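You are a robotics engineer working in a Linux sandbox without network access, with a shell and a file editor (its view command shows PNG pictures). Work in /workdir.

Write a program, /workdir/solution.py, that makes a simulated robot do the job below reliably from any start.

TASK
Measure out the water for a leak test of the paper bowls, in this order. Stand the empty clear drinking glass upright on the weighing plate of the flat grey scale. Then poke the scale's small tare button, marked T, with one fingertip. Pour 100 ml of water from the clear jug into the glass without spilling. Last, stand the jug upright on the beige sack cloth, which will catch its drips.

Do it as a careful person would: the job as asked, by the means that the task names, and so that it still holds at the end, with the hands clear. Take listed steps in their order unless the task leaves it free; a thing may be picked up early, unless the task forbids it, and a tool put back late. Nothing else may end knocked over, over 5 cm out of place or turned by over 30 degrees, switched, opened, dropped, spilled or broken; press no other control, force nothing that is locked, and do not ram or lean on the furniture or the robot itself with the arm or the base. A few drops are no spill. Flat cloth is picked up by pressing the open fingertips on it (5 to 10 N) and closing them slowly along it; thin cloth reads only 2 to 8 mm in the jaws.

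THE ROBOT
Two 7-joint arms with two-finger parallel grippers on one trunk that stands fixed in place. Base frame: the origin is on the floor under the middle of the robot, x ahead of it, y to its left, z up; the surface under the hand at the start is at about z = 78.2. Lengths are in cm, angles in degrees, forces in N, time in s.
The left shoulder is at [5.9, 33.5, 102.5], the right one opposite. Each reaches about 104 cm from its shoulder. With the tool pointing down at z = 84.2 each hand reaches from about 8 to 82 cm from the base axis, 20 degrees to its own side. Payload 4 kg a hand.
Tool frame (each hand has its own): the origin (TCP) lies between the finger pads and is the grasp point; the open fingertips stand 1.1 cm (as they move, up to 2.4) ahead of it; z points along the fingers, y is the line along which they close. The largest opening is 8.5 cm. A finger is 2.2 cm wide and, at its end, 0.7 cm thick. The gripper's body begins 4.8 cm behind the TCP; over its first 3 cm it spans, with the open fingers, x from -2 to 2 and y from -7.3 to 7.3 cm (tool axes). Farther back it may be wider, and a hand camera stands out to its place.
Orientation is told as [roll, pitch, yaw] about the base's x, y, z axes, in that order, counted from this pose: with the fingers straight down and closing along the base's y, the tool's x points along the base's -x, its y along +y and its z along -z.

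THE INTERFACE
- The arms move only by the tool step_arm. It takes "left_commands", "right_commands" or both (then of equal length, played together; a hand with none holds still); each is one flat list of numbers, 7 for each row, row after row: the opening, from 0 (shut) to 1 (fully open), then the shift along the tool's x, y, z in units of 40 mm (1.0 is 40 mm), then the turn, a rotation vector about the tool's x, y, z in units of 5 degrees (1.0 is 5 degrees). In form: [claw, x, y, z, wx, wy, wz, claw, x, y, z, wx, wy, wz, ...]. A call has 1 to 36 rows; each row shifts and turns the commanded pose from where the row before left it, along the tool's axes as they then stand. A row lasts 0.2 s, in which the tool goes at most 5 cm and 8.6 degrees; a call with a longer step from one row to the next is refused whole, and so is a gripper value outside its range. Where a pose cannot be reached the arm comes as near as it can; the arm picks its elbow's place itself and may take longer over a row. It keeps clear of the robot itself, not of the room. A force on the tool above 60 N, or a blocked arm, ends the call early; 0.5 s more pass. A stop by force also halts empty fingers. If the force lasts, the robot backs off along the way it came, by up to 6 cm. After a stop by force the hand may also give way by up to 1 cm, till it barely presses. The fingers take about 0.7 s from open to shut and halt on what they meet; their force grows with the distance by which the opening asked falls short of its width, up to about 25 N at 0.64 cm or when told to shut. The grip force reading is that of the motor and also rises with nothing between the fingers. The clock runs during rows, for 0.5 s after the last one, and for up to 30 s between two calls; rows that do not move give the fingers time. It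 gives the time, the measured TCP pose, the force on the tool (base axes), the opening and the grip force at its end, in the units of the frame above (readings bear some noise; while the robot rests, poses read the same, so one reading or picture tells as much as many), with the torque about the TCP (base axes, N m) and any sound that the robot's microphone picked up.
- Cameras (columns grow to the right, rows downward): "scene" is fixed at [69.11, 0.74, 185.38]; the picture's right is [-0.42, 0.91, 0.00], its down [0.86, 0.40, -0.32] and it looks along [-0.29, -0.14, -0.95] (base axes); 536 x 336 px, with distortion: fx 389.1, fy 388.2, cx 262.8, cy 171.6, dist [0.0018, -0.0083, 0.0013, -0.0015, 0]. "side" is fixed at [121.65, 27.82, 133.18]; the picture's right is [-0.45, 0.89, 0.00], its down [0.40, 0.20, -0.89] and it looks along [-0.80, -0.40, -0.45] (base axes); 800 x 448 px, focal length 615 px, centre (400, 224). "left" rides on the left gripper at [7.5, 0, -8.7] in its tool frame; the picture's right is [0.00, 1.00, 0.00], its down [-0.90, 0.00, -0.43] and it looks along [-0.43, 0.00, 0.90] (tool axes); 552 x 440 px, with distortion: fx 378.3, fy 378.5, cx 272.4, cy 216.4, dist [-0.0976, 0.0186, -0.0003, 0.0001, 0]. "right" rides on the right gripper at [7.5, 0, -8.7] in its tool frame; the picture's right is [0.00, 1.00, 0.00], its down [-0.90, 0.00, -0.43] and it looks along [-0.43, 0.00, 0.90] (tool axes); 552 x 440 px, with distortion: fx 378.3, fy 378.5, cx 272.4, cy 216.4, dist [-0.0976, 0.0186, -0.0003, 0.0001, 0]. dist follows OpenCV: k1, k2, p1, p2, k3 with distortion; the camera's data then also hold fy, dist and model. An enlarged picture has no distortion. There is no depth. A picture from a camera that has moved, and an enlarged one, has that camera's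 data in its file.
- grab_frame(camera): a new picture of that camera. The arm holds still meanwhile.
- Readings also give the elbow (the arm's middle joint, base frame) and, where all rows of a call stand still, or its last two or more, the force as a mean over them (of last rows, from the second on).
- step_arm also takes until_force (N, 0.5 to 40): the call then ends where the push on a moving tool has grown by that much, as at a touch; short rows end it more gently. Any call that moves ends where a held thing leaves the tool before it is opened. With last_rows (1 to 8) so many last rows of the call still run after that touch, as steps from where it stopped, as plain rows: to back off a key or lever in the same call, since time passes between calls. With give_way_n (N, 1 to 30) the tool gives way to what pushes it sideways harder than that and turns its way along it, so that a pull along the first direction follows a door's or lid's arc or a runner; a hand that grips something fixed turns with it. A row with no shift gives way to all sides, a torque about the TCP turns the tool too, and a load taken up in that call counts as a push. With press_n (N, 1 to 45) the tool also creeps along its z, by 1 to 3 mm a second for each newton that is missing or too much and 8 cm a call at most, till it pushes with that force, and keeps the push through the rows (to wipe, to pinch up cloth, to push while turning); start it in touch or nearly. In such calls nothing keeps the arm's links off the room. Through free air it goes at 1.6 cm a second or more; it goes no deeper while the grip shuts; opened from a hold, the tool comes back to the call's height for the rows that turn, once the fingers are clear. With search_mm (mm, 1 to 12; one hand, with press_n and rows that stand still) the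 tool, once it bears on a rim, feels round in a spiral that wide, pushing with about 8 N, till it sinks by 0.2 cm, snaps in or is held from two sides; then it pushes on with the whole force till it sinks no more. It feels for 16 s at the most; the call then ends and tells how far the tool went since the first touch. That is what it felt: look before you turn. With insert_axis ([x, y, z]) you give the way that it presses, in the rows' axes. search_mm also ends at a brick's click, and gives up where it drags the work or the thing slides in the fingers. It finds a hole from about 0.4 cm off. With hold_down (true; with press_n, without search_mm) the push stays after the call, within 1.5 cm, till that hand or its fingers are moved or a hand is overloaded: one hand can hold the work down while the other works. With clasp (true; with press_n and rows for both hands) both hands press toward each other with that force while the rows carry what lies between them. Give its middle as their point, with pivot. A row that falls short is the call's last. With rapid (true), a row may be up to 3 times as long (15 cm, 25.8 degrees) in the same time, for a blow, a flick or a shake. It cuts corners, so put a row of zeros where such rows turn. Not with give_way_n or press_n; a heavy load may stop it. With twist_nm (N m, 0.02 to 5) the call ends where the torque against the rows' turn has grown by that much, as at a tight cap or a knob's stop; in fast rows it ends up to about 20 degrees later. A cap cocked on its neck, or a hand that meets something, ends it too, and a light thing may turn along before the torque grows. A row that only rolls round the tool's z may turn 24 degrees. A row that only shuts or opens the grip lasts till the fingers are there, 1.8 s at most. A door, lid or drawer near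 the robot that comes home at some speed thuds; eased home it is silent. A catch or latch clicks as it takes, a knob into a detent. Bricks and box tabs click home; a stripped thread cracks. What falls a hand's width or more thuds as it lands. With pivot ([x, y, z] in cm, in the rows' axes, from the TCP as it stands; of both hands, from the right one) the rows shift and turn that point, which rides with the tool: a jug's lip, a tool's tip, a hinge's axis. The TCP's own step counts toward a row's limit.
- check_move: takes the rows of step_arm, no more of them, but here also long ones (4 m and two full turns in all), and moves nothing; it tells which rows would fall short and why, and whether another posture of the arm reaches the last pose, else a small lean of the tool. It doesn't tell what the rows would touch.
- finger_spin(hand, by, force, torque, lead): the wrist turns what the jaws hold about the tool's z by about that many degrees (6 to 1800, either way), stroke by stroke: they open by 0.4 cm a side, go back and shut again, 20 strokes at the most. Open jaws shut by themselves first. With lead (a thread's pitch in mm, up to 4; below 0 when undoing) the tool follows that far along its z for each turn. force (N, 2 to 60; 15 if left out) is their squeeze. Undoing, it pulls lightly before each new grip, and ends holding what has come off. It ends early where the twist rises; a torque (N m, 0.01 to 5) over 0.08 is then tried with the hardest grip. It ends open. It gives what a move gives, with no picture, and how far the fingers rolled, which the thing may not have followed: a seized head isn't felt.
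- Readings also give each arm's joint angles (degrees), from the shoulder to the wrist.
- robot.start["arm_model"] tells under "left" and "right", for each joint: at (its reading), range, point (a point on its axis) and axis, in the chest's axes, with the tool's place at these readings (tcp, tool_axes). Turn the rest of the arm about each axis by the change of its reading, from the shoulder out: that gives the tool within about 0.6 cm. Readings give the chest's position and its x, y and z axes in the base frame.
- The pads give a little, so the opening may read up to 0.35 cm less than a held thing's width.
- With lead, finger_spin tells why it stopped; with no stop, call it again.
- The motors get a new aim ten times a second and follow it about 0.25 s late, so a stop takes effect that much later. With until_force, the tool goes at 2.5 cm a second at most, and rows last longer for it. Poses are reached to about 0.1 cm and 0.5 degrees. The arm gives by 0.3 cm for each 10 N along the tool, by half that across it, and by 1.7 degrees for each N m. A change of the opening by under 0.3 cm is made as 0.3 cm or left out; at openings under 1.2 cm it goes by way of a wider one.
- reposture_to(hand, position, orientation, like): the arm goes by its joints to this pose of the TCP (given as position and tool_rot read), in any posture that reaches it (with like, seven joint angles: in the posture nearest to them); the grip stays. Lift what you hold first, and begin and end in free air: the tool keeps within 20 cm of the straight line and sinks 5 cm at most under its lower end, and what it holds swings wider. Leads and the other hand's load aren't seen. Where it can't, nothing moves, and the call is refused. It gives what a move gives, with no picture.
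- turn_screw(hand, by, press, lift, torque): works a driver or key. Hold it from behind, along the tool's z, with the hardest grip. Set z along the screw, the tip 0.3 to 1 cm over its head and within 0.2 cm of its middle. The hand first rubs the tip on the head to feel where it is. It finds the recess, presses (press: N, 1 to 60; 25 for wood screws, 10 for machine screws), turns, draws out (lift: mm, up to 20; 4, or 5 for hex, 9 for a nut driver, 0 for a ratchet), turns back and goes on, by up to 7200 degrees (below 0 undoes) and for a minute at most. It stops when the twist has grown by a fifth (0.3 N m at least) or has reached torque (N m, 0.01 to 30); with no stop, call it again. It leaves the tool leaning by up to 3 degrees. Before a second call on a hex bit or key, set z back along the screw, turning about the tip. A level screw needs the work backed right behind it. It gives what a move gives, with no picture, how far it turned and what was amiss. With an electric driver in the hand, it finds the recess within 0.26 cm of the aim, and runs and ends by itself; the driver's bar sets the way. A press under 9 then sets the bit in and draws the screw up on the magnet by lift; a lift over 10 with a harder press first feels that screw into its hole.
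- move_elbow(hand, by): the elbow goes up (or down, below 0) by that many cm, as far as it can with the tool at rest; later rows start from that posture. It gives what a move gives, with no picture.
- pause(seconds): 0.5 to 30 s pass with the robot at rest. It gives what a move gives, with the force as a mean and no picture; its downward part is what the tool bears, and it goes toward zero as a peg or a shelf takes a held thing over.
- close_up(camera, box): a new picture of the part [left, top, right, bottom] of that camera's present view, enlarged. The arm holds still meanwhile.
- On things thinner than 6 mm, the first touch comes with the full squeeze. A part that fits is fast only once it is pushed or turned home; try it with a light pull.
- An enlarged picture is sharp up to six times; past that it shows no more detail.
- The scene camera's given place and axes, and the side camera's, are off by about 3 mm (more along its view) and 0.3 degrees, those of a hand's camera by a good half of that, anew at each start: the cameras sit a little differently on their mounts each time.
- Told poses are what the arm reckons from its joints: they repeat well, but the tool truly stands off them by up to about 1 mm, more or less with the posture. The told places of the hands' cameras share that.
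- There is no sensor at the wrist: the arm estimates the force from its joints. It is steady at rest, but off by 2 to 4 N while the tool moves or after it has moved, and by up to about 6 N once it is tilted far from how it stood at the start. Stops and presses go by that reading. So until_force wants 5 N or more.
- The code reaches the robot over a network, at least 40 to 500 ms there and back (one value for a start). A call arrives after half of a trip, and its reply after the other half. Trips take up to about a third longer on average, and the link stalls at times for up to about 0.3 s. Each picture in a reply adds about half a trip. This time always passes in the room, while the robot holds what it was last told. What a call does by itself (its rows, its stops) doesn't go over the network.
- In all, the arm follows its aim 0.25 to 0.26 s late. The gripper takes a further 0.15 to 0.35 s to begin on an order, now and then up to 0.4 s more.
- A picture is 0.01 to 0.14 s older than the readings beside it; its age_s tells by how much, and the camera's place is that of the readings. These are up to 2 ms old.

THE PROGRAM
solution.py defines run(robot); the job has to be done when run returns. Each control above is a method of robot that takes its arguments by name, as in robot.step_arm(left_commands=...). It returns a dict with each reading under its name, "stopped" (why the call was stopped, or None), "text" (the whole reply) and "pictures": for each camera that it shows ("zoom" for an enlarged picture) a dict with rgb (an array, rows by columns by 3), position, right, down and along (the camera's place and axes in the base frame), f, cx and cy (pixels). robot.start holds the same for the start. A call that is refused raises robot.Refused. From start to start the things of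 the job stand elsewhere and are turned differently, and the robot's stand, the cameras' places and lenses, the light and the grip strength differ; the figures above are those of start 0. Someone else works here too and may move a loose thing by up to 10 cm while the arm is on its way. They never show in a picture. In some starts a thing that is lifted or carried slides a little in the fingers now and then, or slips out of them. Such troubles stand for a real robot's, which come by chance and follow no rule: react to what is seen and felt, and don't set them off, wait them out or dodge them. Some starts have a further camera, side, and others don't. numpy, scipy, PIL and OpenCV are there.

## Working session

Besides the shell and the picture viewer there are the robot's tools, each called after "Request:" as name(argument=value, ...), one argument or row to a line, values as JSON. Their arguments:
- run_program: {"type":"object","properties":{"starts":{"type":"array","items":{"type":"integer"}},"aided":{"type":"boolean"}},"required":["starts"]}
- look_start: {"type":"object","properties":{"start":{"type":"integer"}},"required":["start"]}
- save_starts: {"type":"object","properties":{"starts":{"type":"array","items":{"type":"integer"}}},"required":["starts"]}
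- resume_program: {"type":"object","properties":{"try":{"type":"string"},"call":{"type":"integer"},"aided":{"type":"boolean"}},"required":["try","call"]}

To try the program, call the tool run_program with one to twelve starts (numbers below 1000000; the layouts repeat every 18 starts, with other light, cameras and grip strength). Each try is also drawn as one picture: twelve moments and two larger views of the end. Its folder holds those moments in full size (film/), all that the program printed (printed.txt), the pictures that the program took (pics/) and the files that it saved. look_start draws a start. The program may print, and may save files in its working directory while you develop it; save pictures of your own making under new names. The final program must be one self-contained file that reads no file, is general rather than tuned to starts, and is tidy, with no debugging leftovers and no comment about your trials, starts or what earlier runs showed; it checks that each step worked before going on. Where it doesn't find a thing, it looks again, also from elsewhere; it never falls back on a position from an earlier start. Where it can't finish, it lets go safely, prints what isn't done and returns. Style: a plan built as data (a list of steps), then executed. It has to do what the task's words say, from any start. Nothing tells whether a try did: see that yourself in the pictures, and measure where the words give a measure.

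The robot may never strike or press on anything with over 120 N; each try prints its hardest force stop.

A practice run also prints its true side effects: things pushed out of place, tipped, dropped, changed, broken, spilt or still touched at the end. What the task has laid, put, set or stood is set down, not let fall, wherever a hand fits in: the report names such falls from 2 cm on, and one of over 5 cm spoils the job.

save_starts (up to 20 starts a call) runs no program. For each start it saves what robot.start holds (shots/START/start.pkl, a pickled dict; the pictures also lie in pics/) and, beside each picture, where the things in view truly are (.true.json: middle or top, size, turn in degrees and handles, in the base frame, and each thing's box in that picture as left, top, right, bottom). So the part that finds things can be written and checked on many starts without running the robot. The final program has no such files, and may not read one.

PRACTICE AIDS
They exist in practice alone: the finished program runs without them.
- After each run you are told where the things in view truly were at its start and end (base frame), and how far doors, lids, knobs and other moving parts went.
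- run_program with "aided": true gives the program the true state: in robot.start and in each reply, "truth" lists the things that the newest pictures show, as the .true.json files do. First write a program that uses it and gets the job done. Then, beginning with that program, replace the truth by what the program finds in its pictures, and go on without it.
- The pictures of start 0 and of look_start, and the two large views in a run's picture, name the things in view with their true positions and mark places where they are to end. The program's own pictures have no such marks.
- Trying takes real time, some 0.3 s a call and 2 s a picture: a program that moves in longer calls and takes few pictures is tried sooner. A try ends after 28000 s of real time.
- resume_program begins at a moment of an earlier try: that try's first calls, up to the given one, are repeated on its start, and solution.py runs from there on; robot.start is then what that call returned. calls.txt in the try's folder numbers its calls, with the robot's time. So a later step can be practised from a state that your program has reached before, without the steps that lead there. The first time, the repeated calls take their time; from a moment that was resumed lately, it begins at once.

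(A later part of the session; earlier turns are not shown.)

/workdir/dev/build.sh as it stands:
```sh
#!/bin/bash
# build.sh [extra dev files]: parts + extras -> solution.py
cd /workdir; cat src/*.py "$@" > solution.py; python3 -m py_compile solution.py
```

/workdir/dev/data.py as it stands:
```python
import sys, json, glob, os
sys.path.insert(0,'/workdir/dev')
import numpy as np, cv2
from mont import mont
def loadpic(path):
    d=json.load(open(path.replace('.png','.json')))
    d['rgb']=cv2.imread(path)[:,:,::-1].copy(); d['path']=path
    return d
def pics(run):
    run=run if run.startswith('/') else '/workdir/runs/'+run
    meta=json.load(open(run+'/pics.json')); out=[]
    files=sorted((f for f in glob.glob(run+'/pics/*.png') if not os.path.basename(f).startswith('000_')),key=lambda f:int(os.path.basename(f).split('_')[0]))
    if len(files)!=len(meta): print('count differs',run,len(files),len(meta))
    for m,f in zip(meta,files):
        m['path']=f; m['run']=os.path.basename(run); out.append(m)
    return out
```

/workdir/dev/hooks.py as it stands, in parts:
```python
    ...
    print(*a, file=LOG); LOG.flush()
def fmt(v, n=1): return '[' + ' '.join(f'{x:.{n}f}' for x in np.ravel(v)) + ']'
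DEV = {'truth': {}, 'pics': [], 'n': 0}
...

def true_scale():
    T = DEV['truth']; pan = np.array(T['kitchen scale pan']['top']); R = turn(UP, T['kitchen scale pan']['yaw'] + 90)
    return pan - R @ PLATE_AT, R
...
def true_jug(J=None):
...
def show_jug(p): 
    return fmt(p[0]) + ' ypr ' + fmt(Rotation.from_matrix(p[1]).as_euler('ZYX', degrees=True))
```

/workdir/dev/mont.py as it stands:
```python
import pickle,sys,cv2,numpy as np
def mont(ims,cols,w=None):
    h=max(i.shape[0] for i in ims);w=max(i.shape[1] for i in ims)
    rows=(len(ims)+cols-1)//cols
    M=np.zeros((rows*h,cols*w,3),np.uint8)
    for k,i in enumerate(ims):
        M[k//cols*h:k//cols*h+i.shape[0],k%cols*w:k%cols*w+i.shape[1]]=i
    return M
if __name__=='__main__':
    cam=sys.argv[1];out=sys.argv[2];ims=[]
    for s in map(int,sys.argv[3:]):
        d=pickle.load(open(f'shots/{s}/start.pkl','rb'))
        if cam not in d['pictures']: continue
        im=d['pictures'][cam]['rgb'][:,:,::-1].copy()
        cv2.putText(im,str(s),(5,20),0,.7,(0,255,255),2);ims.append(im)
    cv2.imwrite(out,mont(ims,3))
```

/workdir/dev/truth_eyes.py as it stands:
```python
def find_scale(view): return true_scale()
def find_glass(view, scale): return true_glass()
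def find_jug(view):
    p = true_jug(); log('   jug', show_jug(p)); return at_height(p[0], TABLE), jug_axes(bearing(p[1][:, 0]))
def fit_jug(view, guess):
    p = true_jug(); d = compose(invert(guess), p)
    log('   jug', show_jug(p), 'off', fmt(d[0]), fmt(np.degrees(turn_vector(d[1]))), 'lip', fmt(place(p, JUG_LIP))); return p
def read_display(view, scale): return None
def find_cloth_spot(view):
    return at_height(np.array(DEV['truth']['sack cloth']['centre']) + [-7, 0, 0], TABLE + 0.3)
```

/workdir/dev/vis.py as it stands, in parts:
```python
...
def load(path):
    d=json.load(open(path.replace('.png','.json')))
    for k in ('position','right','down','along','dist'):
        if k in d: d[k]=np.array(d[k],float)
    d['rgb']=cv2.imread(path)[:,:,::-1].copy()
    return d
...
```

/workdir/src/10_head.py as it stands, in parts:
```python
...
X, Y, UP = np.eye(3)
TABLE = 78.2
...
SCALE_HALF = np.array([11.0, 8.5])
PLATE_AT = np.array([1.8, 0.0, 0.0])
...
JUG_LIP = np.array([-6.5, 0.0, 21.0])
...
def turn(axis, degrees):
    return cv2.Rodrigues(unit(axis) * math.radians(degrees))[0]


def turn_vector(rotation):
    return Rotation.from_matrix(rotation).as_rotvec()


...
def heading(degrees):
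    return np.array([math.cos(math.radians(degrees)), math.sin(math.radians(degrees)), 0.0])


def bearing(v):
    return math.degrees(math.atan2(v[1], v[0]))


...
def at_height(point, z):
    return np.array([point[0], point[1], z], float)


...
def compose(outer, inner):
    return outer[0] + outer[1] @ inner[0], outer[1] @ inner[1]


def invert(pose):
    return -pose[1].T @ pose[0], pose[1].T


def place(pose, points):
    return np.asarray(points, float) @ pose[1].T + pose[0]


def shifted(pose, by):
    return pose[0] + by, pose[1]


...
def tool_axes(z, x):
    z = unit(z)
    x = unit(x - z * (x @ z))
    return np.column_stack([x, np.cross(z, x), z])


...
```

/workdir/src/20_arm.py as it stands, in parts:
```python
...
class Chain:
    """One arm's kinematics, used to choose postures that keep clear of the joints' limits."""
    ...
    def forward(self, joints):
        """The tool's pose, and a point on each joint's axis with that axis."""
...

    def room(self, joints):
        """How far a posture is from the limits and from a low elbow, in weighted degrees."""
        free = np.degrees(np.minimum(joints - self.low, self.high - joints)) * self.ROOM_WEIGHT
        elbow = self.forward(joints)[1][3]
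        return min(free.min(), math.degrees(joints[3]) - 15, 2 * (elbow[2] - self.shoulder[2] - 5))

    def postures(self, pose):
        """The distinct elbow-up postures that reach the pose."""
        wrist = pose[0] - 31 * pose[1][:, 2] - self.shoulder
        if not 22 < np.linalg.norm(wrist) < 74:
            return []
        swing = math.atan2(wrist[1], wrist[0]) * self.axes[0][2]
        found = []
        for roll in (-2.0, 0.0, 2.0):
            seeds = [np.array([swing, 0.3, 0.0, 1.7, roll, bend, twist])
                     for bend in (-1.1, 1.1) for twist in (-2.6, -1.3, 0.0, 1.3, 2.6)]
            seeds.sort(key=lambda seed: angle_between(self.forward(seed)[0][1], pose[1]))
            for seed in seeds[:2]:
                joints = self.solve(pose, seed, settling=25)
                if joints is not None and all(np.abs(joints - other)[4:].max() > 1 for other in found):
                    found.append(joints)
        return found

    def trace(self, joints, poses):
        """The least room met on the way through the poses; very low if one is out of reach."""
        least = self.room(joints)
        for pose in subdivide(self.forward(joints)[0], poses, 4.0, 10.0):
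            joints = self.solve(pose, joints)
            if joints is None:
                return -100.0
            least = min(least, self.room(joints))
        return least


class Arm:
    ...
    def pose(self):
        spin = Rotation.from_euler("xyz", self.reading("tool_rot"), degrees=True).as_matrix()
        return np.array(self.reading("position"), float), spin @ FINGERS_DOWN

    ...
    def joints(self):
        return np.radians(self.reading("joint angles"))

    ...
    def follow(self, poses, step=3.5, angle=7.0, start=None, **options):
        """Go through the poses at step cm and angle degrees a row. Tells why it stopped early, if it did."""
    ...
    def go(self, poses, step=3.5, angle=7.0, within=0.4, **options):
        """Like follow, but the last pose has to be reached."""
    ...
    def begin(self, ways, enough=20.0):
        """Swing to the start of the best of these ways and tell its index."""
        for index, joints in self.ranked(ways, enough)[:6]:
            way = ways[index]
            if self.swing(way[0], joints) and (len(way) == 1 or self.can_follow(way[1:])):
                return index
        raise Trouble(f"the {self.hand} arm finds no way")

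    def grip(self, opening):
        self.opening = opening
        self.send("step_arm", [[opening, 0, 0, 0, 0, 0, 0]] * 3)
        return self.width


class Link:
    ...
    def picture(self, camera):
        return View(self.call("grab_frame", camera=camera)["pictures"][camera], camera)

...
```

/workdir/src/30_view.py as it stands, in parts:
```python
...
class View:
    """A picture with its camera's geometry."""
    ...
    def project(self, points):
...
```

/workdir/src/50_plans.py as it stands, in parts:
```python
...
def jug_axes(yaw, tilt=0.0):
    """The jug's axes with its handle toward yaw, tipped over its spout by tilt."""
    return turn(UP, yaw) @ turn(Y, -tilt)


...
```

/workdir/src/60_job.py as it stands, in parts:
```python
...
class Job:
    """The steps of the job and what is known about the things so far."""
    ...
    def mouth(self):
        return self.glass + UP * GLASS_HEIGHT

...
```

Request:
resume_program(
  try="013_start6",
  call=42,
  aided=true,
)

```text
start 6: the program ran to its end; ended at 195 s after 55 calls; force stops 0; side effects: none; picture: runs/018_start6/film.png
truly, at the start (base frame, cm): tumbler middle [46.4, 24.0, 82.8], turned 112.0 degrees; kitchen scale pan top [43.3, 5.0, 80.0], turned -90.0 degrees; kitchen scale tare button middle [32.9, -0.5, 80.1], slid to -0.0 (shut 0.0, open 0.2); water jug middle [39.4, -30.1, 88.7], turned -47.0 degrees; sack cloth middle [80.7, -20.9, 79.0], its own corners [[69.3, 10.0, 78.3], [54.2, -34.8, 78.5], [91.3, -52.5, 79.4], [107.5, -4.9, 78.8]], 94% lying open; kitchen scale middle [41.5, 5.0, 79.1], turned -90.0 degrees
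truly, at the end (base frame, cm): tumbler middle [43.2, 4.9, 84.6], turned 111.0 degrees; kitchen scale pan top [43.3, 5.0, 80.0], turned -90.0 degrees; kitchen scale tare button middle [32.9, -0.5, 80.1], slid to -0.0 (shut 0.0, open 0.2); water jug middle [55.4, -32.4, 88.8], turned 128.0 degrees; sack cloth middle [80.7, -20.9, 79.0], its own corners [[69.3, 10.0, 78.3], [54.1, -35.2, 78.3], [91.3, -52.5, 79.4], [107.5, -4.9, 78.8]], 94% lying open; mobile phone middle [76.7, -57.8, 78.6], turned -114.0 degrees; kitchen scale middle [41.5, 5.0, 79.1], turned -90.0 degrees
truly, parts that move: kitchen scale tare button slides from 0 (shut) to 2 (open) mm: -0 at the start, -0 to -0 on the way, -0 at the end
inner None [0.0 0.0 19.6] [37.9 -28.5 78.2] ypr [-46.5 0.0 -0.1]
  shut z 78.2 rot [-0 -0 -0] tcp [-0.0 -0.1 19.6] w 6.4 g 0.0 Fz 0.9
  up z 79.2 rot [0 -0 0] tcp [-0.0 -0.0 19.7] w 6.4 g 0.1 Fz -14.4
  1 z 79.7 rot [0 0 0] tcp [-0.1 -0.1 19.6] w 6.44 g 0.3 Fz -14.3
  2 z 79.8 rot [-1 0 0] tcp [-0.2 -0.1 19.6] w 6.4 g 0.0 Fz -14.4
  0 z 79.6 rot [-1 -1 0] tcp [0.0 -0.1 19.7] w 6.4 g 0.0 Fz -13.5
  2 z 79.7 rot [0 -0 0] tcp [-0.2 0.1 19.7] w 6.4 g 0.0 Fz -14.9
  down z 78.3 rot [0 -0 1] tcp [-0.1 0.1 19.6] w 6.4 g 0.0 Fz -12.6
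  open z 78.2 rot [0 0 1] tcp [-0.1 0.0 20.1] w 1.67 g 0.1 Fz -0.1
[44.2 -30.5 78.2] ypr [13.8 -0.0 0.0]
inner2 None [0.0 0.0 18.0] [44.2 -30.5 78.2] ypr [13.8 -0.0 0.0]
  shut z 78.2 rot [-0 0 0] tcp [0.1 -0.0 18.9] w 6.16 g 0.0 Fz 18.7
  up z 78.2 rot [-0 -1 -0] tcp [0.1 0.0 19.0] w 6.16 g 0.0 Fz -13.2
  1 z 79.9 rot [1 -0 -0] tcp [0.0 0.1 18.9] w 6.16 g 0.1 Fz -13.2
  2 z 79.7 rot [0 -1 0] tcp [0.1 0.1 18.9] w 6.16 g 0.0 Fz -13.9
  0 z 79.8 rot [1 -1 0] tcp [-0.0 0.1 18.9] w 6.16 g 0.0 Fz -13.2
  2 z 79.7 rot [-1 -1 0] tcp [0.0 -0.0 19.0] w 6.16 g 0.1 Fz -14.1
  down z 78.3 rot [-0 -1 0] tcp [-0.0 0.0 19.0] w 6.16 g 0.1 Fz -11.9
  open z 78.3 rot [-0 -1 0] tcp [-0.0 0.0 19.3] w 1.73 g 0.1 Fz 0.1
[50.5 -32.3 78.3] ypr [73.9 -0.7 -0.4]
rim None [0.3 -4.9 17.2] [50.5 -32.3 78.3] ypr [73.9 -0.7 -0.4]
  shut z 78.3 rot [0 -0 0] tcp [0.2 -4.6 17.2] w 0.65 g 25.3 Fz -0.2
  up z 79.5 rot [-4 -0 -0] tcp [0.2 -4.7 17.2] w 0.72 g 26.3 Fz -15.4
  1 z 79.4 rot [-4 -1 -1] tcp [0.4 -4.7 17.3] w 0.72 g 26.2 Fz -15.2
  2 z 79.4 rot [-4 -1 -0] tcp [0.3 -4.7 17.3] w 0.72 g 25.7 Fz -13.9
  0 z 79.5 rot [-4 -1 -0] tcp [0.3 -4.7 17.3] w 0.72 g 25.8 Fz -13.5
  2 z 79.4 rot [-5 -0 -0] tcp [0.3 -4.7 17.2] w 0.72 g 25.9 Fz -13.4
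  down z 78.4 rot [0 1 0] tcp [0.2 -4.4 17.3] w 0.65 g 25.9 Fz -7.3
  open z 78.3 rot [0 -0 -1] tcp [0.3 -4.5 17.4] w 3.84 g 0.0 Fz 0.6
[56.8 -34.2 78.3] ypr [128.2 0.3 -0.0]
```

```bash
cd /workdir; cat > dev/e7.py <<'E'
def run(robot):
    job = Job(robot); arm = job.right
    job.link.picture('right')
    first = True
    for (dr, dl, dz, az, op) in ((0, 0, 0, 2, 1.0), (0, 0.8, 0, 2, 1.0), (0, -0.8, 0, 2, 1.0), (0.6, 0, 0, -6, 1.0), (-0.6, 0, 0, 12, 1.0), (0, 0, 0.6, 2, 0.85), (0, 0, 1.0, 2, 0.72)):
        jug = true_jug(); jug = (at_height(jug[0], TABLE), jug_axes(bearing(jug[1][:, 0])))
        R = turn(UP, az) @ tool_axes(Y, X)
        g = np.array([6.7 + dr, 0.6 + dl, 13.2 + dz]); e = np.array([7.1 + dr, 0.6 + dl, 14.5])
        way = [compose(jug, (p, R)) for p in (e - R[:, 2] * 8 + UP * 16, e - R[:, 2] * 7, e, g)]
        arm.grip(0.15)
        if first: arm.begin([way]); first = False
        arm.go(way[1:2], within=0.15)
        print((dr, dl, dz, az, op), (arm.follow(way[2:], until_force=8) or '')[:30], fmt(place(invert(true_jug()), arm.pose[0])))
        arm.grip(op); job.link.picture('right')
        hold = (np.array([6.6, 0.9, 12.8]), turn(UP, 2) @ tool_axes(Y, X))
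        def rel(tag):
            p = true_jug(); d = compose(invert(compose(arm.pose, invert(hold))), p)
            print(' ', tag, 'z %.1f' % p[0][2], 'rot', fmt(np.degrees(turn_vector(d[1])), 0), 'tcp', fmt(place(invert(p), arm.pose[0])), 'w', arm.width)
        rel('open')
        base = compose(arm.pose, invert(hold)); up = (np.array([46, -26, TABLE + 3]), jug_axes(-20))
        arm.follow([compose(shifted(base, UP * 3), hold), compose(up, hold)], step=1.0); rel('up')
        arm.follow([compose(shifted(up, np.array(o)), hold) for o in ([5, 0, 0], [0, 0, 0], [0, 5, 0], [0, 0, 0], [0, -4, 2], [0, 0, 0]) * 3], step=2.5); rel('shaken')
        mid = place(up, [0, 0, 10]); Rt = up[1] @ turn(Y, -58)
        arm.follow([compose((mid + UP * 3 - Rt @ [0, 0, 10], Rt), hold)], step=1.5, angle=2.5); rel('tilted')
        arm.follow([compose(up, hold)], step=1.5, angle=3); rel('back')
        p = true_jug(); h2 = compose(invert(p), arm.pose)
        arm.follow([compose((at_height(p[0], TABLE - 0.5), jug_axes(-20)), h2)], step=0.4)
        arm.grip(0.15)
        s = arm.follow([shifted(arm.pose, UP * 1.0), shifted(arm.pose, UP * 1.0 - arm.pose[1][:, 2] * 8)], step=1.2); print('   out', show_jug(true_jug()), s or '')
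E
dev/build.sh dev/hooks.py dev/truth_eyes.py dev/e7.py
```

```text
(no output)
```

Request:
resume_program(
  try="013_start6",
  call=42,
  aided=true,
)

```text
start 6: the program ran to its end; ended at 382 s after 93 calls; force stops 0; side effects: none; picture: runs/019_start6/film.png
truly, at the start (base frame, cm): tumbler middle [46.4, 24.0, 82.8], turned 112.0 degrees; kitchen scale pan top [43.3, 5.0, 80.0], turned -90.0 degrees; kitchen scale tare button middle [32.9, -0.5, 80.1], slid to -0.0 (shut 0.0, open 0.2); water jug middle [39.4, -30.1, 88.7], turned -47.0 degrees; sack cloth middle [80.7, -20.9, 79.0], its own corners [[69.3, 10.0, 78.3], [54.2, -34.8, 78.5], [91.3, -52.5, 79.4], [107.5, -4.9, 78.8]], 94% lying open; kitchen scale middle [41.5, 5.0, 79.1], turned -90.0 degrees
truly, at the end (base frame, cm): tumbler middle [43.2, 4.9, 84.6], turned 111.0 degrees; kitchen scale pan top [43.3, 5.0, 80.0], turned -90.0 degrees; kitchen scale tare button middle [32.9, -0.5, 80.1], slid to -0.0 (shut 0.0, open 0.2); water jug middle [48.9, -27.1, 88.7], turned -21.0 degrees; sack cloth middle [80.7, -20.9, 79.0], its own corners [[69.3, 10.0, 78.3], [54.2, -34.8, 78.5], [91.3, -52.5, 79.4], [107.5, -4.9, 78.8]], 94% lying open; mobile phone middle [76.7, -57.8, 78.6], turned -114.0 degrees; large carrier bag middle [42.5, -70.7, 78.2], its own corners [[30.5, -55.0, 78.2], [30.5, -87.0, 78.2], [54.5, -87.0, 78.2], [54.5, -55.0, 78.4]], 100% lying open; earphone cord middle [75.7, -67.5, 78.3]; kitchen scale middle [41.5, 5.0, 79.1], turned -90.0 degrees; earphone plug middle [83.1, -62.0, 78.6], turned -114.0 degrees; earbud middle [77.3, -68.7, 78.8], turned -95.0 degrees
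truly, parts that move: kitchen scale tare button slides from 0 (shut) to 2 (open) mm: -0 at the start, -0 to -0 on the way, -0 at the end
(0, 0, 0, 2, 1.0)  [6.7 0.6 13.1]
  open z 78.4 rot [1 -1 -1] tcp [6.6 0.8 12.7] w 7.35
  up z 80.9 rot [-1 -1 -1] tcp [6.6 0.8 12.7] w 7.39
  shaken z 81.2 rot [-2 -1 0] tcp [6.7 0.8 12.6] w 7.6
  tilted z 89.1 rot [-0 -1 1] tcp [6.6 0.8 12.7] w 7.64
  back z 81.1 rot [1 -1 1] tcp [6.6 0.9 12.6] w 7.68
   out [46.4 -26.2 78.2] ypr [-18.9 -0.0 -0.0] 
(0, 0.8, 0, 2, 1.0)  [6.7 1.0 13.2]
  open z 78.4 rot [1 -1 -0] tcp [6.6 1.2 12.6] w 7.28
  up z 81.0 rot [-1 -1 -1] tcp [6.6 1.2 12.6] w 7.28
  shaken z 81.2 rot [-1 -1 -0] tcp [6.6 1.2 12.7] w 7.32
  tilted z 89.1 rot [0 -1 -0] tcp [6.6 1.2 12.6] w 7.32
  back z 81.1 rot [2 -1 0] tcp [6.6 1.2 12.6] w 7.35
   out [46.4 -26.4 78.2] ypr [-17.2 0.0 0.0] 
(0, -0.8, 0, 2, 1.0)  [6.8 -0.2 13.2]
  open z 78.3 rot [-1 -1 -2] tcp [6.6 0.3 13.0] w 8.44
  up z 80.2 rot [-1 -3 10] tcp [6.8 0.0 13.3] w 8.36
  shaken z 78.2 rot [-0 -1 27] tcp [6.6 -4.5 16.0] w 8.51
  tilted z 78.2 rot [14 57 25] tcp [1.7 -2.1 23.1] w 8.51
  back z 78.2 rot [0 0 27] tcp [6.6 -4.5 15.8] w 8.51
   out [45.4 -23.7 78.2] ypr [7.1 0.0 -0.0] 
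(0.6, 0, 0, -6, 1.0)  [7.3 0.6 13.2]
  open z 78.5 rot [1 -1 2] tcp [6.7 1.0 12.6] w 7.71
  up z 81.0 rot [0 -2 2] tcp [6.6 0.9 12.7] w 7.75
  shaken z 81.1 rot [1 -2 1] tcp [6.6 1.0 12.6] w 7.96
  tilted z 89.0 rot [-0 -1 1] tcp [6.6 1.0 12.8] w 8.25
  back z 81.0 rot [-2 -1 0] tcp [6.6 1.0 12.8] w 8.28
   out [46.2 -26.5 78.2] ypr [-18.9 -0.0 -0.0] 
(-0.6, 0, 0, 12, 1.0)  [6.1 0.7 13.2]
  open z 78.4 rot [1 -1 -7] tcp [6.5 1.1 12.6] w 7.05
  up z 81.2 rot [1 -1 -7] tcp [6.5 1.1 12.6] w 7.05
  shaken z 81.3 rot [1 -1 -5] tcp [6.5 1.0 12.6] w 7.09
  tilted z 89.1 rot [4 -1 -3] tcp [6.6 1.1 12.6] w 7.12
  back z 81.0 rot [-1 -1 -5] tcp [6.5 1.0 12.6] w 7.12
   out [46.6 -25.9 78.2] ypr [-20.7 -0.0 -0.1] 
(0, 0, 0.6, 2, 0.85)  [6.6 0.6 13.8]
  open z 78.6 rot [-1 -2 -3] tcp [6.6 0.9 12.9] w 6.76
  up z 80.9 rot [1 -2 -3] tcp [6.5 0.9 12.8] w 6.76
  shaken z 81.1 rot [1 -1 -2] tcp [6.6 1.0 12.8] w 6.88
  tilted z 88.8 rot [0 -1 -1] tcp [6.7 1.1 12.8] w 7.05
  back z 80.9 rot [-3 -1 -3] tcp [6.5 1.1 12.8] w 7.09
   out [46.4 -26.7 78.2] ypr [-18.9 -0.0 -0.0] 
(0, 0, 1.0, 2, 0.72)  [6.7 0.7 14.2]
  open z 78.6 rot [1 -3 -2] tcp [6.5 0.9 13.2] w 5.83
  up z 80.4 rot [1 -2 -2] tcp [6.5 1.0 13.3] w 5.83
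  shaken z 80.4 rot [0 -3 -2] tcp [6.5 1.0 13.3] w 5.83
  tilted z 88.0 rot [-2 3 -2] tcp [6.9 0.9 13.3] w 5.87
  back z 80.3 rot [-0 -3 -2] tcp [6.5 0.9 13.3] w 5.87
   out [46.8 -26.3 78.2] ypr [-20.7 -0.0 -0.1]
```

```bash
cd /workdir; cat > src/50_plans.py <<'E'
# ---------------------------------------------------------------- ways for the glass and the jug

CARRY_HEIGHT = 2.0
JUG_KILOS = 1.6

# The jug is too heavy to pinch by its handle. It is held like on a fork: both fingers go sideways
# through the handle's loop and spread, one under its arch and one into its lower corner.
# These are tool poses in the jug's frame.
FORK_AXES = turn(UP, 8) @ tool_axes(Y, X)
FORK_HOLD = (np.array([6.6, 1.1, 12.6]), FORK_AXES)
FORK_WAY = [(np.array(point), FORK_AXES) for point in
            ([8.7, -11.0, 35.0], [8.1, -7.0, 14.5], [7.1, 0.0, 14.5], [6.6, 1.6, 13.1])]

# To turn the jug round, the fingers spread inside its mouth.
MOUTH_HOLDS = [(np.array([0.0, 0.0, 19.6]), tool_axes(-UP, side * X)) for side in (1, -1)]


def beside_scale(scale, point, gap):
    """Where the straight way from a point to the weighing plate comes within gap of the scale."""
    plate = at_height(place(scale, PLATE_AT), point[2])
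    for share in np.linspace(0, 1, 100):
        now = point + (plate - point) * share
        if scale_distance(scale, now) < gap:
            break
    return now


def scale_distance(scale, point):
    return np.linalg.norm(np.maximum(np.abs(place(invert(scale), point)[:2]) - SCALE_HALF, 0))


def jug_axes(yaw, tilt=0.0):
    """The jug's axes with its handle toward yaw, tipped over its spout by tilt."""
    return turn(UP, yaw) @ turn(Y, -tilt)


def pouring_pose(mouth, yaw, tilt):
    """The jug's pose at a tilt: the more it tips, the nearer its lip comes to the glass's mouth."""
    back = np.interp(tilt, [0, 25, 45, 56, 70, 85], [12.0, 8.0, 3.5, 1.4, 1.2, 1.4])
    over = np.interp(tilt, [0, 25, 45, 56, 70, 85], [13.5, 11.5, 7.0, 4.0, 2.6, 2.2])
    axes = jug_axes(yaw, tilt)
    return mouth + heading(yaw) * back + UP * over - axes @ JUG_LIP, axes


E
python3 - <<'E'
p='/workdir/src/20_arm.py'
s=open(p).read()
a=s.index("    def room(self, joints):"); b=s.index("    def postures(")
s=s[:a]+'''    def room(self, joints, kilos=0.0):
        """How far a posture is from the joints' limits, a low elbow and an overloaded shoulder, in weighted degrees."""
        free = np.degrees(np.minimum(joints - self.low, self.high - joints)) * self.ROOM_WEIGHT
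        (tcp, _), points, axes = self.forward(joints)
        elbow, wrist = points[3], points[5]
        weights = 2.5 * (elbow - self.shoulder) + 2.8 * (wrist - self.shoulder) + (0.9 + kilos) * (tcp - self.shoulder)
        moment = abs(weights @ np.cross(UP, axes[1]))
        return min(free.min(), math.degrees(joints[3]) - 15, 2 * (elbow[2] - self.shoulder[2] - 5), (450 - moment) / 2)

'''+s[b:]
s=s.replace("def trace(self, joints, poses):","def trace(self, joints, poses, kilos=0.0):").replace("least = self.room(joints)","least = self.room(joints, kilos)").replace("least = min(least, self.room(joints))","least = min(least, self.room(joints, kilos))")
open(p,'w').write(s)
E
cat > dev/plan_test.py <<'E'
import sys,pickle,time
exec(''.join(open(f'/workdir/src/{n}.py').read() for n in ('10_head','20_arm','30_view','50_plans')))
d=pickle.load(open(f'/workdir/shots/0/start.pkl','rb')); ch=Chain(d,'right')
np.set_printoptions(precision=0,suppress=True,linewidth=200)
for q in ([-6,58,2,45,-45,60,-128],[-4,58,37,51,-75,88,-100],[6,47,-4,66,-43,52,-122]): print('room',ch.room(np.radians(q),1.5))
print('fork     ',' '.join('%7d'%y for y in range(-90,46,15)))
for pos in ([30,-15],[30,-30],[30,-45],[38,-15],[38,-30],[38,-45],[46,-15],[46,-30],[46,-45],[54,-15],[54,-30],[54,-45]):
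  row=[]
  for yaw in range(-90,46,15):
    jug=(at_height(pos,TABLE),jug_axes(yaw)); way=[compose(jug,p) for p in FORK_WAY]; way.append(shifted(way[-1],UP*3))
    row.append('%7s'%'/'.join('%d'%max([-9]+[ch.trace(j,way[1:],JUG_KILOS) for j in Q if j[5]*sg>0]) for Q in [ch.postures(way[0])] for sg in (1,-1)))
  print('%9s'%pos,' '.join(row))
print('pour     ',' '.join('%7d'%y for y in range(-60,16,10)))
for m in ([33,-5],[38.3,0],[38.3,10],[43,5],[48.3,0],[48.3,10],[53,15]):
  row=[]
  for yaw in range(-60,16,10):
    way=[compose(pouring_pose(at_height(m,89.2),yaw,t),FORK_HOLD) for t in range(0,90,10)]
    Q=[j for j in ch.postures(way[0]) if j[5]>0]
    row.append('%7d'%max([-9]+[ch.trace(j,way[1:],JUG_KILOS) for j in Q]))
    if yaw==-20 and Q: qq=Q
  print('%9s'%m,' '.join(row),[np.degrees(q) for q in qq])
print('cloth    ',' '.join('%7d'%y for y in range(-90,0,15)))
for m in ([62,-25],[68,-25],[72,-20],[76,-20],[80,-15],[84,-20]):
  row=[]
  for yaw in range(-90,0,15):
    jug=(at_height(m,TABLE),jug_axes(yaw)); way=[compose(shifted(jug,UP*4),FORK_HOLD),compose(jug,FORK_HOLD)]
    Q=[j for j in ch.postures(way[0]) if j[5]>0]
    row.append('%7d'%max([-9]+[min(ch.trace(j,way[1:],JUG_KILOS),ch.trace(j,[compose(jug,p) for p in FORK_WAY[::-1]])) for j in Q]))
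  print('%9s'%m,' '.join(row))
E
python3 dev/plan_test.py
```

```text
room -6.623468006177973
room 5.782539296242675
room 18.41799909366611
fork          -90     -75     -60     -45     -30     -15       0      15      30      45
[30, -15]   -9/-9   -9/-9   -9/-9   -9/-9     0/0   19/19   14/15     7/7     0/0   -9/-9
[30, -30]   -9/-9   -9/-9   -9/-9   13/13   10/11     4/4    0/-9   -9/-9   -9/-9   -9/-9
[30, -45]     2/2   16/17   11/11     4/4   -9/-9   -9/-9   -9/-9   -9/-9   -9/-9   -9/-9
[38, -15]   -9/-9   -9/-9   -9/-9   -9/-9   18/18   22/23   14/15     3/4   -9/-9   -9/-9
[38, -30]   -9/-9   -9/-9     4/4   21/22   15/16     7/7    0/-9   -9/-9   -9/-9   -9/-9
[38, -45]     1/1   21/21   18/19   10/11     0/0   -9/-9   -9/-9   -9/-9   -9/-9   -9/-9
[46, -15]   -9/-9   -9/-9   -9/-9   11/11   28/25   23/19   12/13    0/-9   -9/-9   -9/-9
[46, -30]   -9/-9   -9/-9   16/16   26/24   18/19     8/8   -9/-9   -9/-9   -9/-9   -9/-9
[46, -45]     1/1   28/27   24/21   15/16     3/2   -9/-9   -9/-9   -9/-9   -9/-9   -9/-9
[54, -15]   -9/-9   -9/-9   -9/-9   28/27   27/21   22/15     9/8   -9/-9   -9/-9   -9/-9
[54, -30]   -9/-9   -9/-9   27/27   28/21   21/15     7/6   -9/-9   -9/-9   -9/-9   -9/-9
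[54, -45]     4/4   29/26   26/20   19/14     4/3   -9/-9   -9/-9   -9/-9   -9/-9   -9/-9
pour          -60     -50     -40     -30     -20     -10       0      10
 [33, -5]      -9      -9      -9      -9       8      12      15      18 [array([-13.,  59.,  -0., 103., -89.,  90.,  72.])]
[38.3, 0]      -9      -9      -9       8      12      15      13       2 [array([ -5.,  61.,   2.,  94., -97.,  89.,  65.])]
[38.3, 10]      -9      -9       5      10      13      16       2      -9 [array([   7.,   61.,    2.,   94., -107.,   84.,   66.])]
  [43, 5]      -9       0       9      12      15       8      -4      -9 [array([   2.,   64.,    3.,   84., -102.,   85.,   58.])]
[48.3, 0]       0       8      11      14       9      -3      -9      -9 [array([ -3.,  69.,   3.,  70., -98.,  87.,  49.])]
[48.3, 10]      -9       6      12      15       3      -9      -9      -9 [array([   6.,   69.,    3.,   70., -105.,   81.,   49.])]
 [53, 15]      -9       5      14       0      -9      -9      -9      -9 [array([  10.,   75.,    4.,   54., -106.,   75.,   40.])]
cloth         -90     -75     -60     -45     -30     -15
[62, -25]      -9       2      28      26      20       7
[68, -25]      -9      16      26      22      11      -9
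[72, -20]       0      12      23      14       1      -9
[76, -20]       0      12      15       3      -9      -9
[80, -15]      -9       9       3      -8      -9      -9
[84, -20]       0       2      -8      -9      -9      -9
```

```bash
cd /workdir/dev; cat > lib.py <<'E'
import sys, glob
sys.path.insert(0,'/workdir/dev')
from data import *
for _f in sorted(glob.glob('/workdir/src/*.py')): exec(compile(open(_f).read(),_f,'exec'))
_h=open('/workdir/dev/hooks.py').read()
DEV={'truth':{}}
exec(_h[_h.index('def true_scale'):]); 
def fmt(v, n=1): return '[' + ' '.join(f'{x:.{n}f}' for x in np.ravel(v)) + ']'
def view_of(m):
    DEV['truth']=m['truth']; d=loadpic(m['path']); return View(d,'left')
def show(ims,cols,name='a'):
    cv2.imwrite(f'/workdir/dev/{name}.png',mont([np.ascontiguousarray(i[:,:,::-1]) if i.ndim==3 else cv2.cvtColor(i,cv2.COLOR_GRAY2BGR) for i in ims],cols))
def label(im,t):
    im=np.ascontiguousarray(im); cv2.putText(im,str(t),(2,12),0,.42,(255,255,0),1); return im
E
cat >> ../src/30_view.py <<'E'
E
python3 - <<'E'
p='/workdir/src/30_view.py'
s=open(p).read().rstrip()+'''

    def shows(self, points, margin=2):
        """Which of the points lie in the picture."""
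        pixels = self.project(points)
        ahead = (np.asarray(points, float) - self.eye) @ self.axes[2] > 1
        return ahead & (pixels >= margin).all(axis=-1) & (pixels < self.size - margin).all(axis=-1)

    def sample(self, image, points):
        """The values of an image of this view at a two-dimensional array of points."""
        pixels = self.project(points).astype(np.float32)
        return cv2.remap(image, pixels, None, cv2.INTER_LINEAR, borderMode=cv2.BORDER_REPLICATE)


def grid(pose, xs, ys):
    """Points in the plane of a pose: x changes from row to row, y from column to column."""
    x, y = np.meshgrid(xs, ys, indexing="ij")
    return place(pose, np.stack([x, y, np.zeros_like(x)], axis=-1))


'''
open(p,'w').write(s)
E
cat > t.py <<'E'
from lib import *
ims=[]
for r in ('014_start16','014_start3','013_start6'):
    L=[m for m in pics(r) if m['name']=='close_up' and m['who'].endswith(('_fill','weigh'))]
    for m in (L[0],L[-1]):
        v=view_of(m); s=true_scale()
        im=v.sample(v.rgb,grid(s,np.arange(-5,-12,-1/40),np.arange(6,-9,-1/40)))
        im[::40,::40]=255,0,0; im[1::40,::40]=255,0,0;im[::40,1::40]=255,0,0
        ims.append(im)
show(ims,2)
E
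python3 t.py; fc-list | head
```

```text
bash: fc-list: command not found
```

View /workdir/dev/a.png

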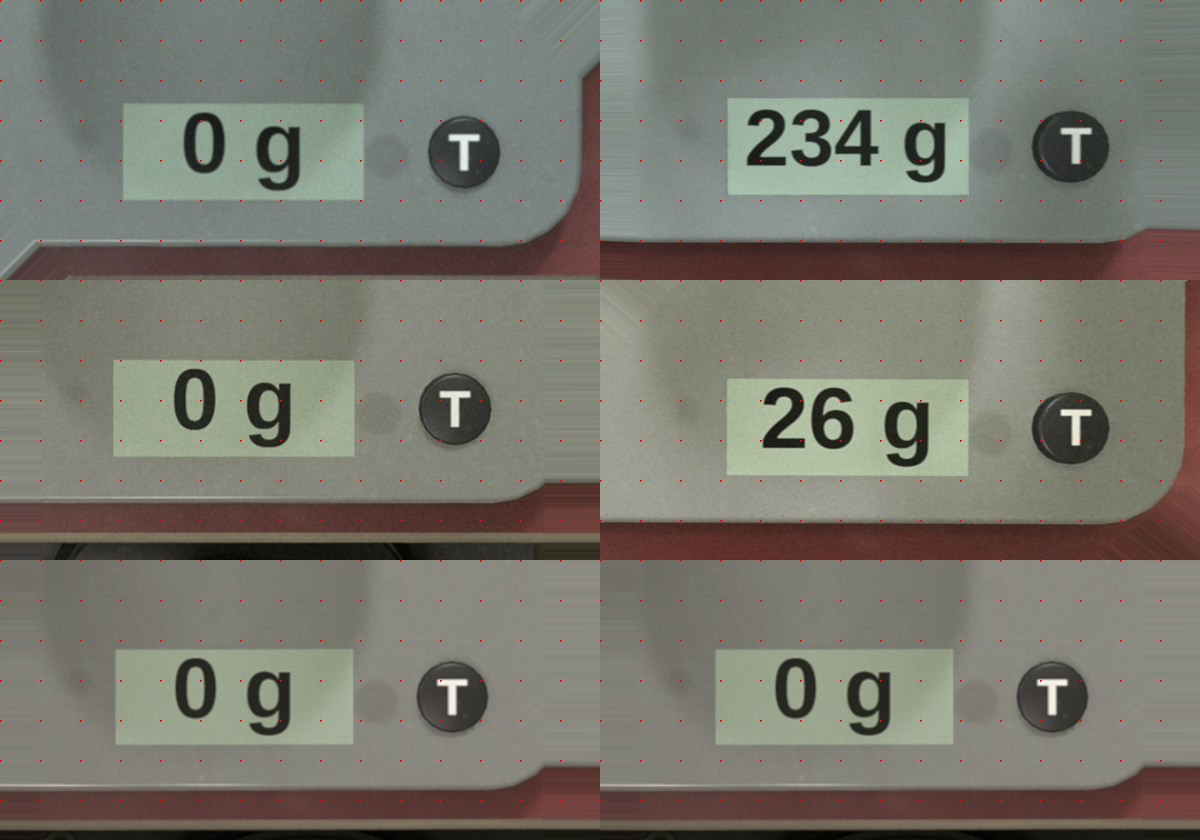

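```bash
cd /workdir && ls && ls src dev && wc -l src/*.py dev/*.py && cat dev/build.sh
```

```text
__pycache__
dev
pics
runs
shots
solution.py
src
start0
dev:
a.png
b.png
base.py
build.sh
data.py
e1.py
e2.py
e3.py
e4.py
e5.py
e6.py
e7.py
hooks.py
lib.py
m.py
mont.py
plan_map.py
plan_test.py
stress.py
summ.py
sweep.py
t.py
truth_eyes.py
vis.py

src:
10_head.py
20_arm.py
30_view.py
50_plans.py
60_job.py
  134 src/10_head.py
  228 src/20_arm.py
   44 src/30_view.py
   44 src/50_plans.py
  261 src/60_job.py
  151 dev/base.py
   16 dev/data.py
   31 dev/e1.py
   55 dev/e2.py
   38 dev/e3.py
   12 dev/e4.py
   35 dev/e5.py
   30 dev/e6.py
   29 dev/e7.py
   67 dev/hooks.py
   14 dev/lib.py
    4 dev/m.py
   16 dev/mont.py
   20 dev/plan_map.py
   29 dev/plan_test.py
   22 dev/stress.py
   16 dev/summ.py
   19 dev/sweep.py
   10 dev/t.py
   10 dev/truth_eyes.py
   24 dev/vis.py
 1359 total
#!/bin/bash
# build.sh [extra dev files]: parts + extras -> solution.py
cd /workdir; cat src/*.py "$@" > solution.py; python3 -m py_compile solution.py
```

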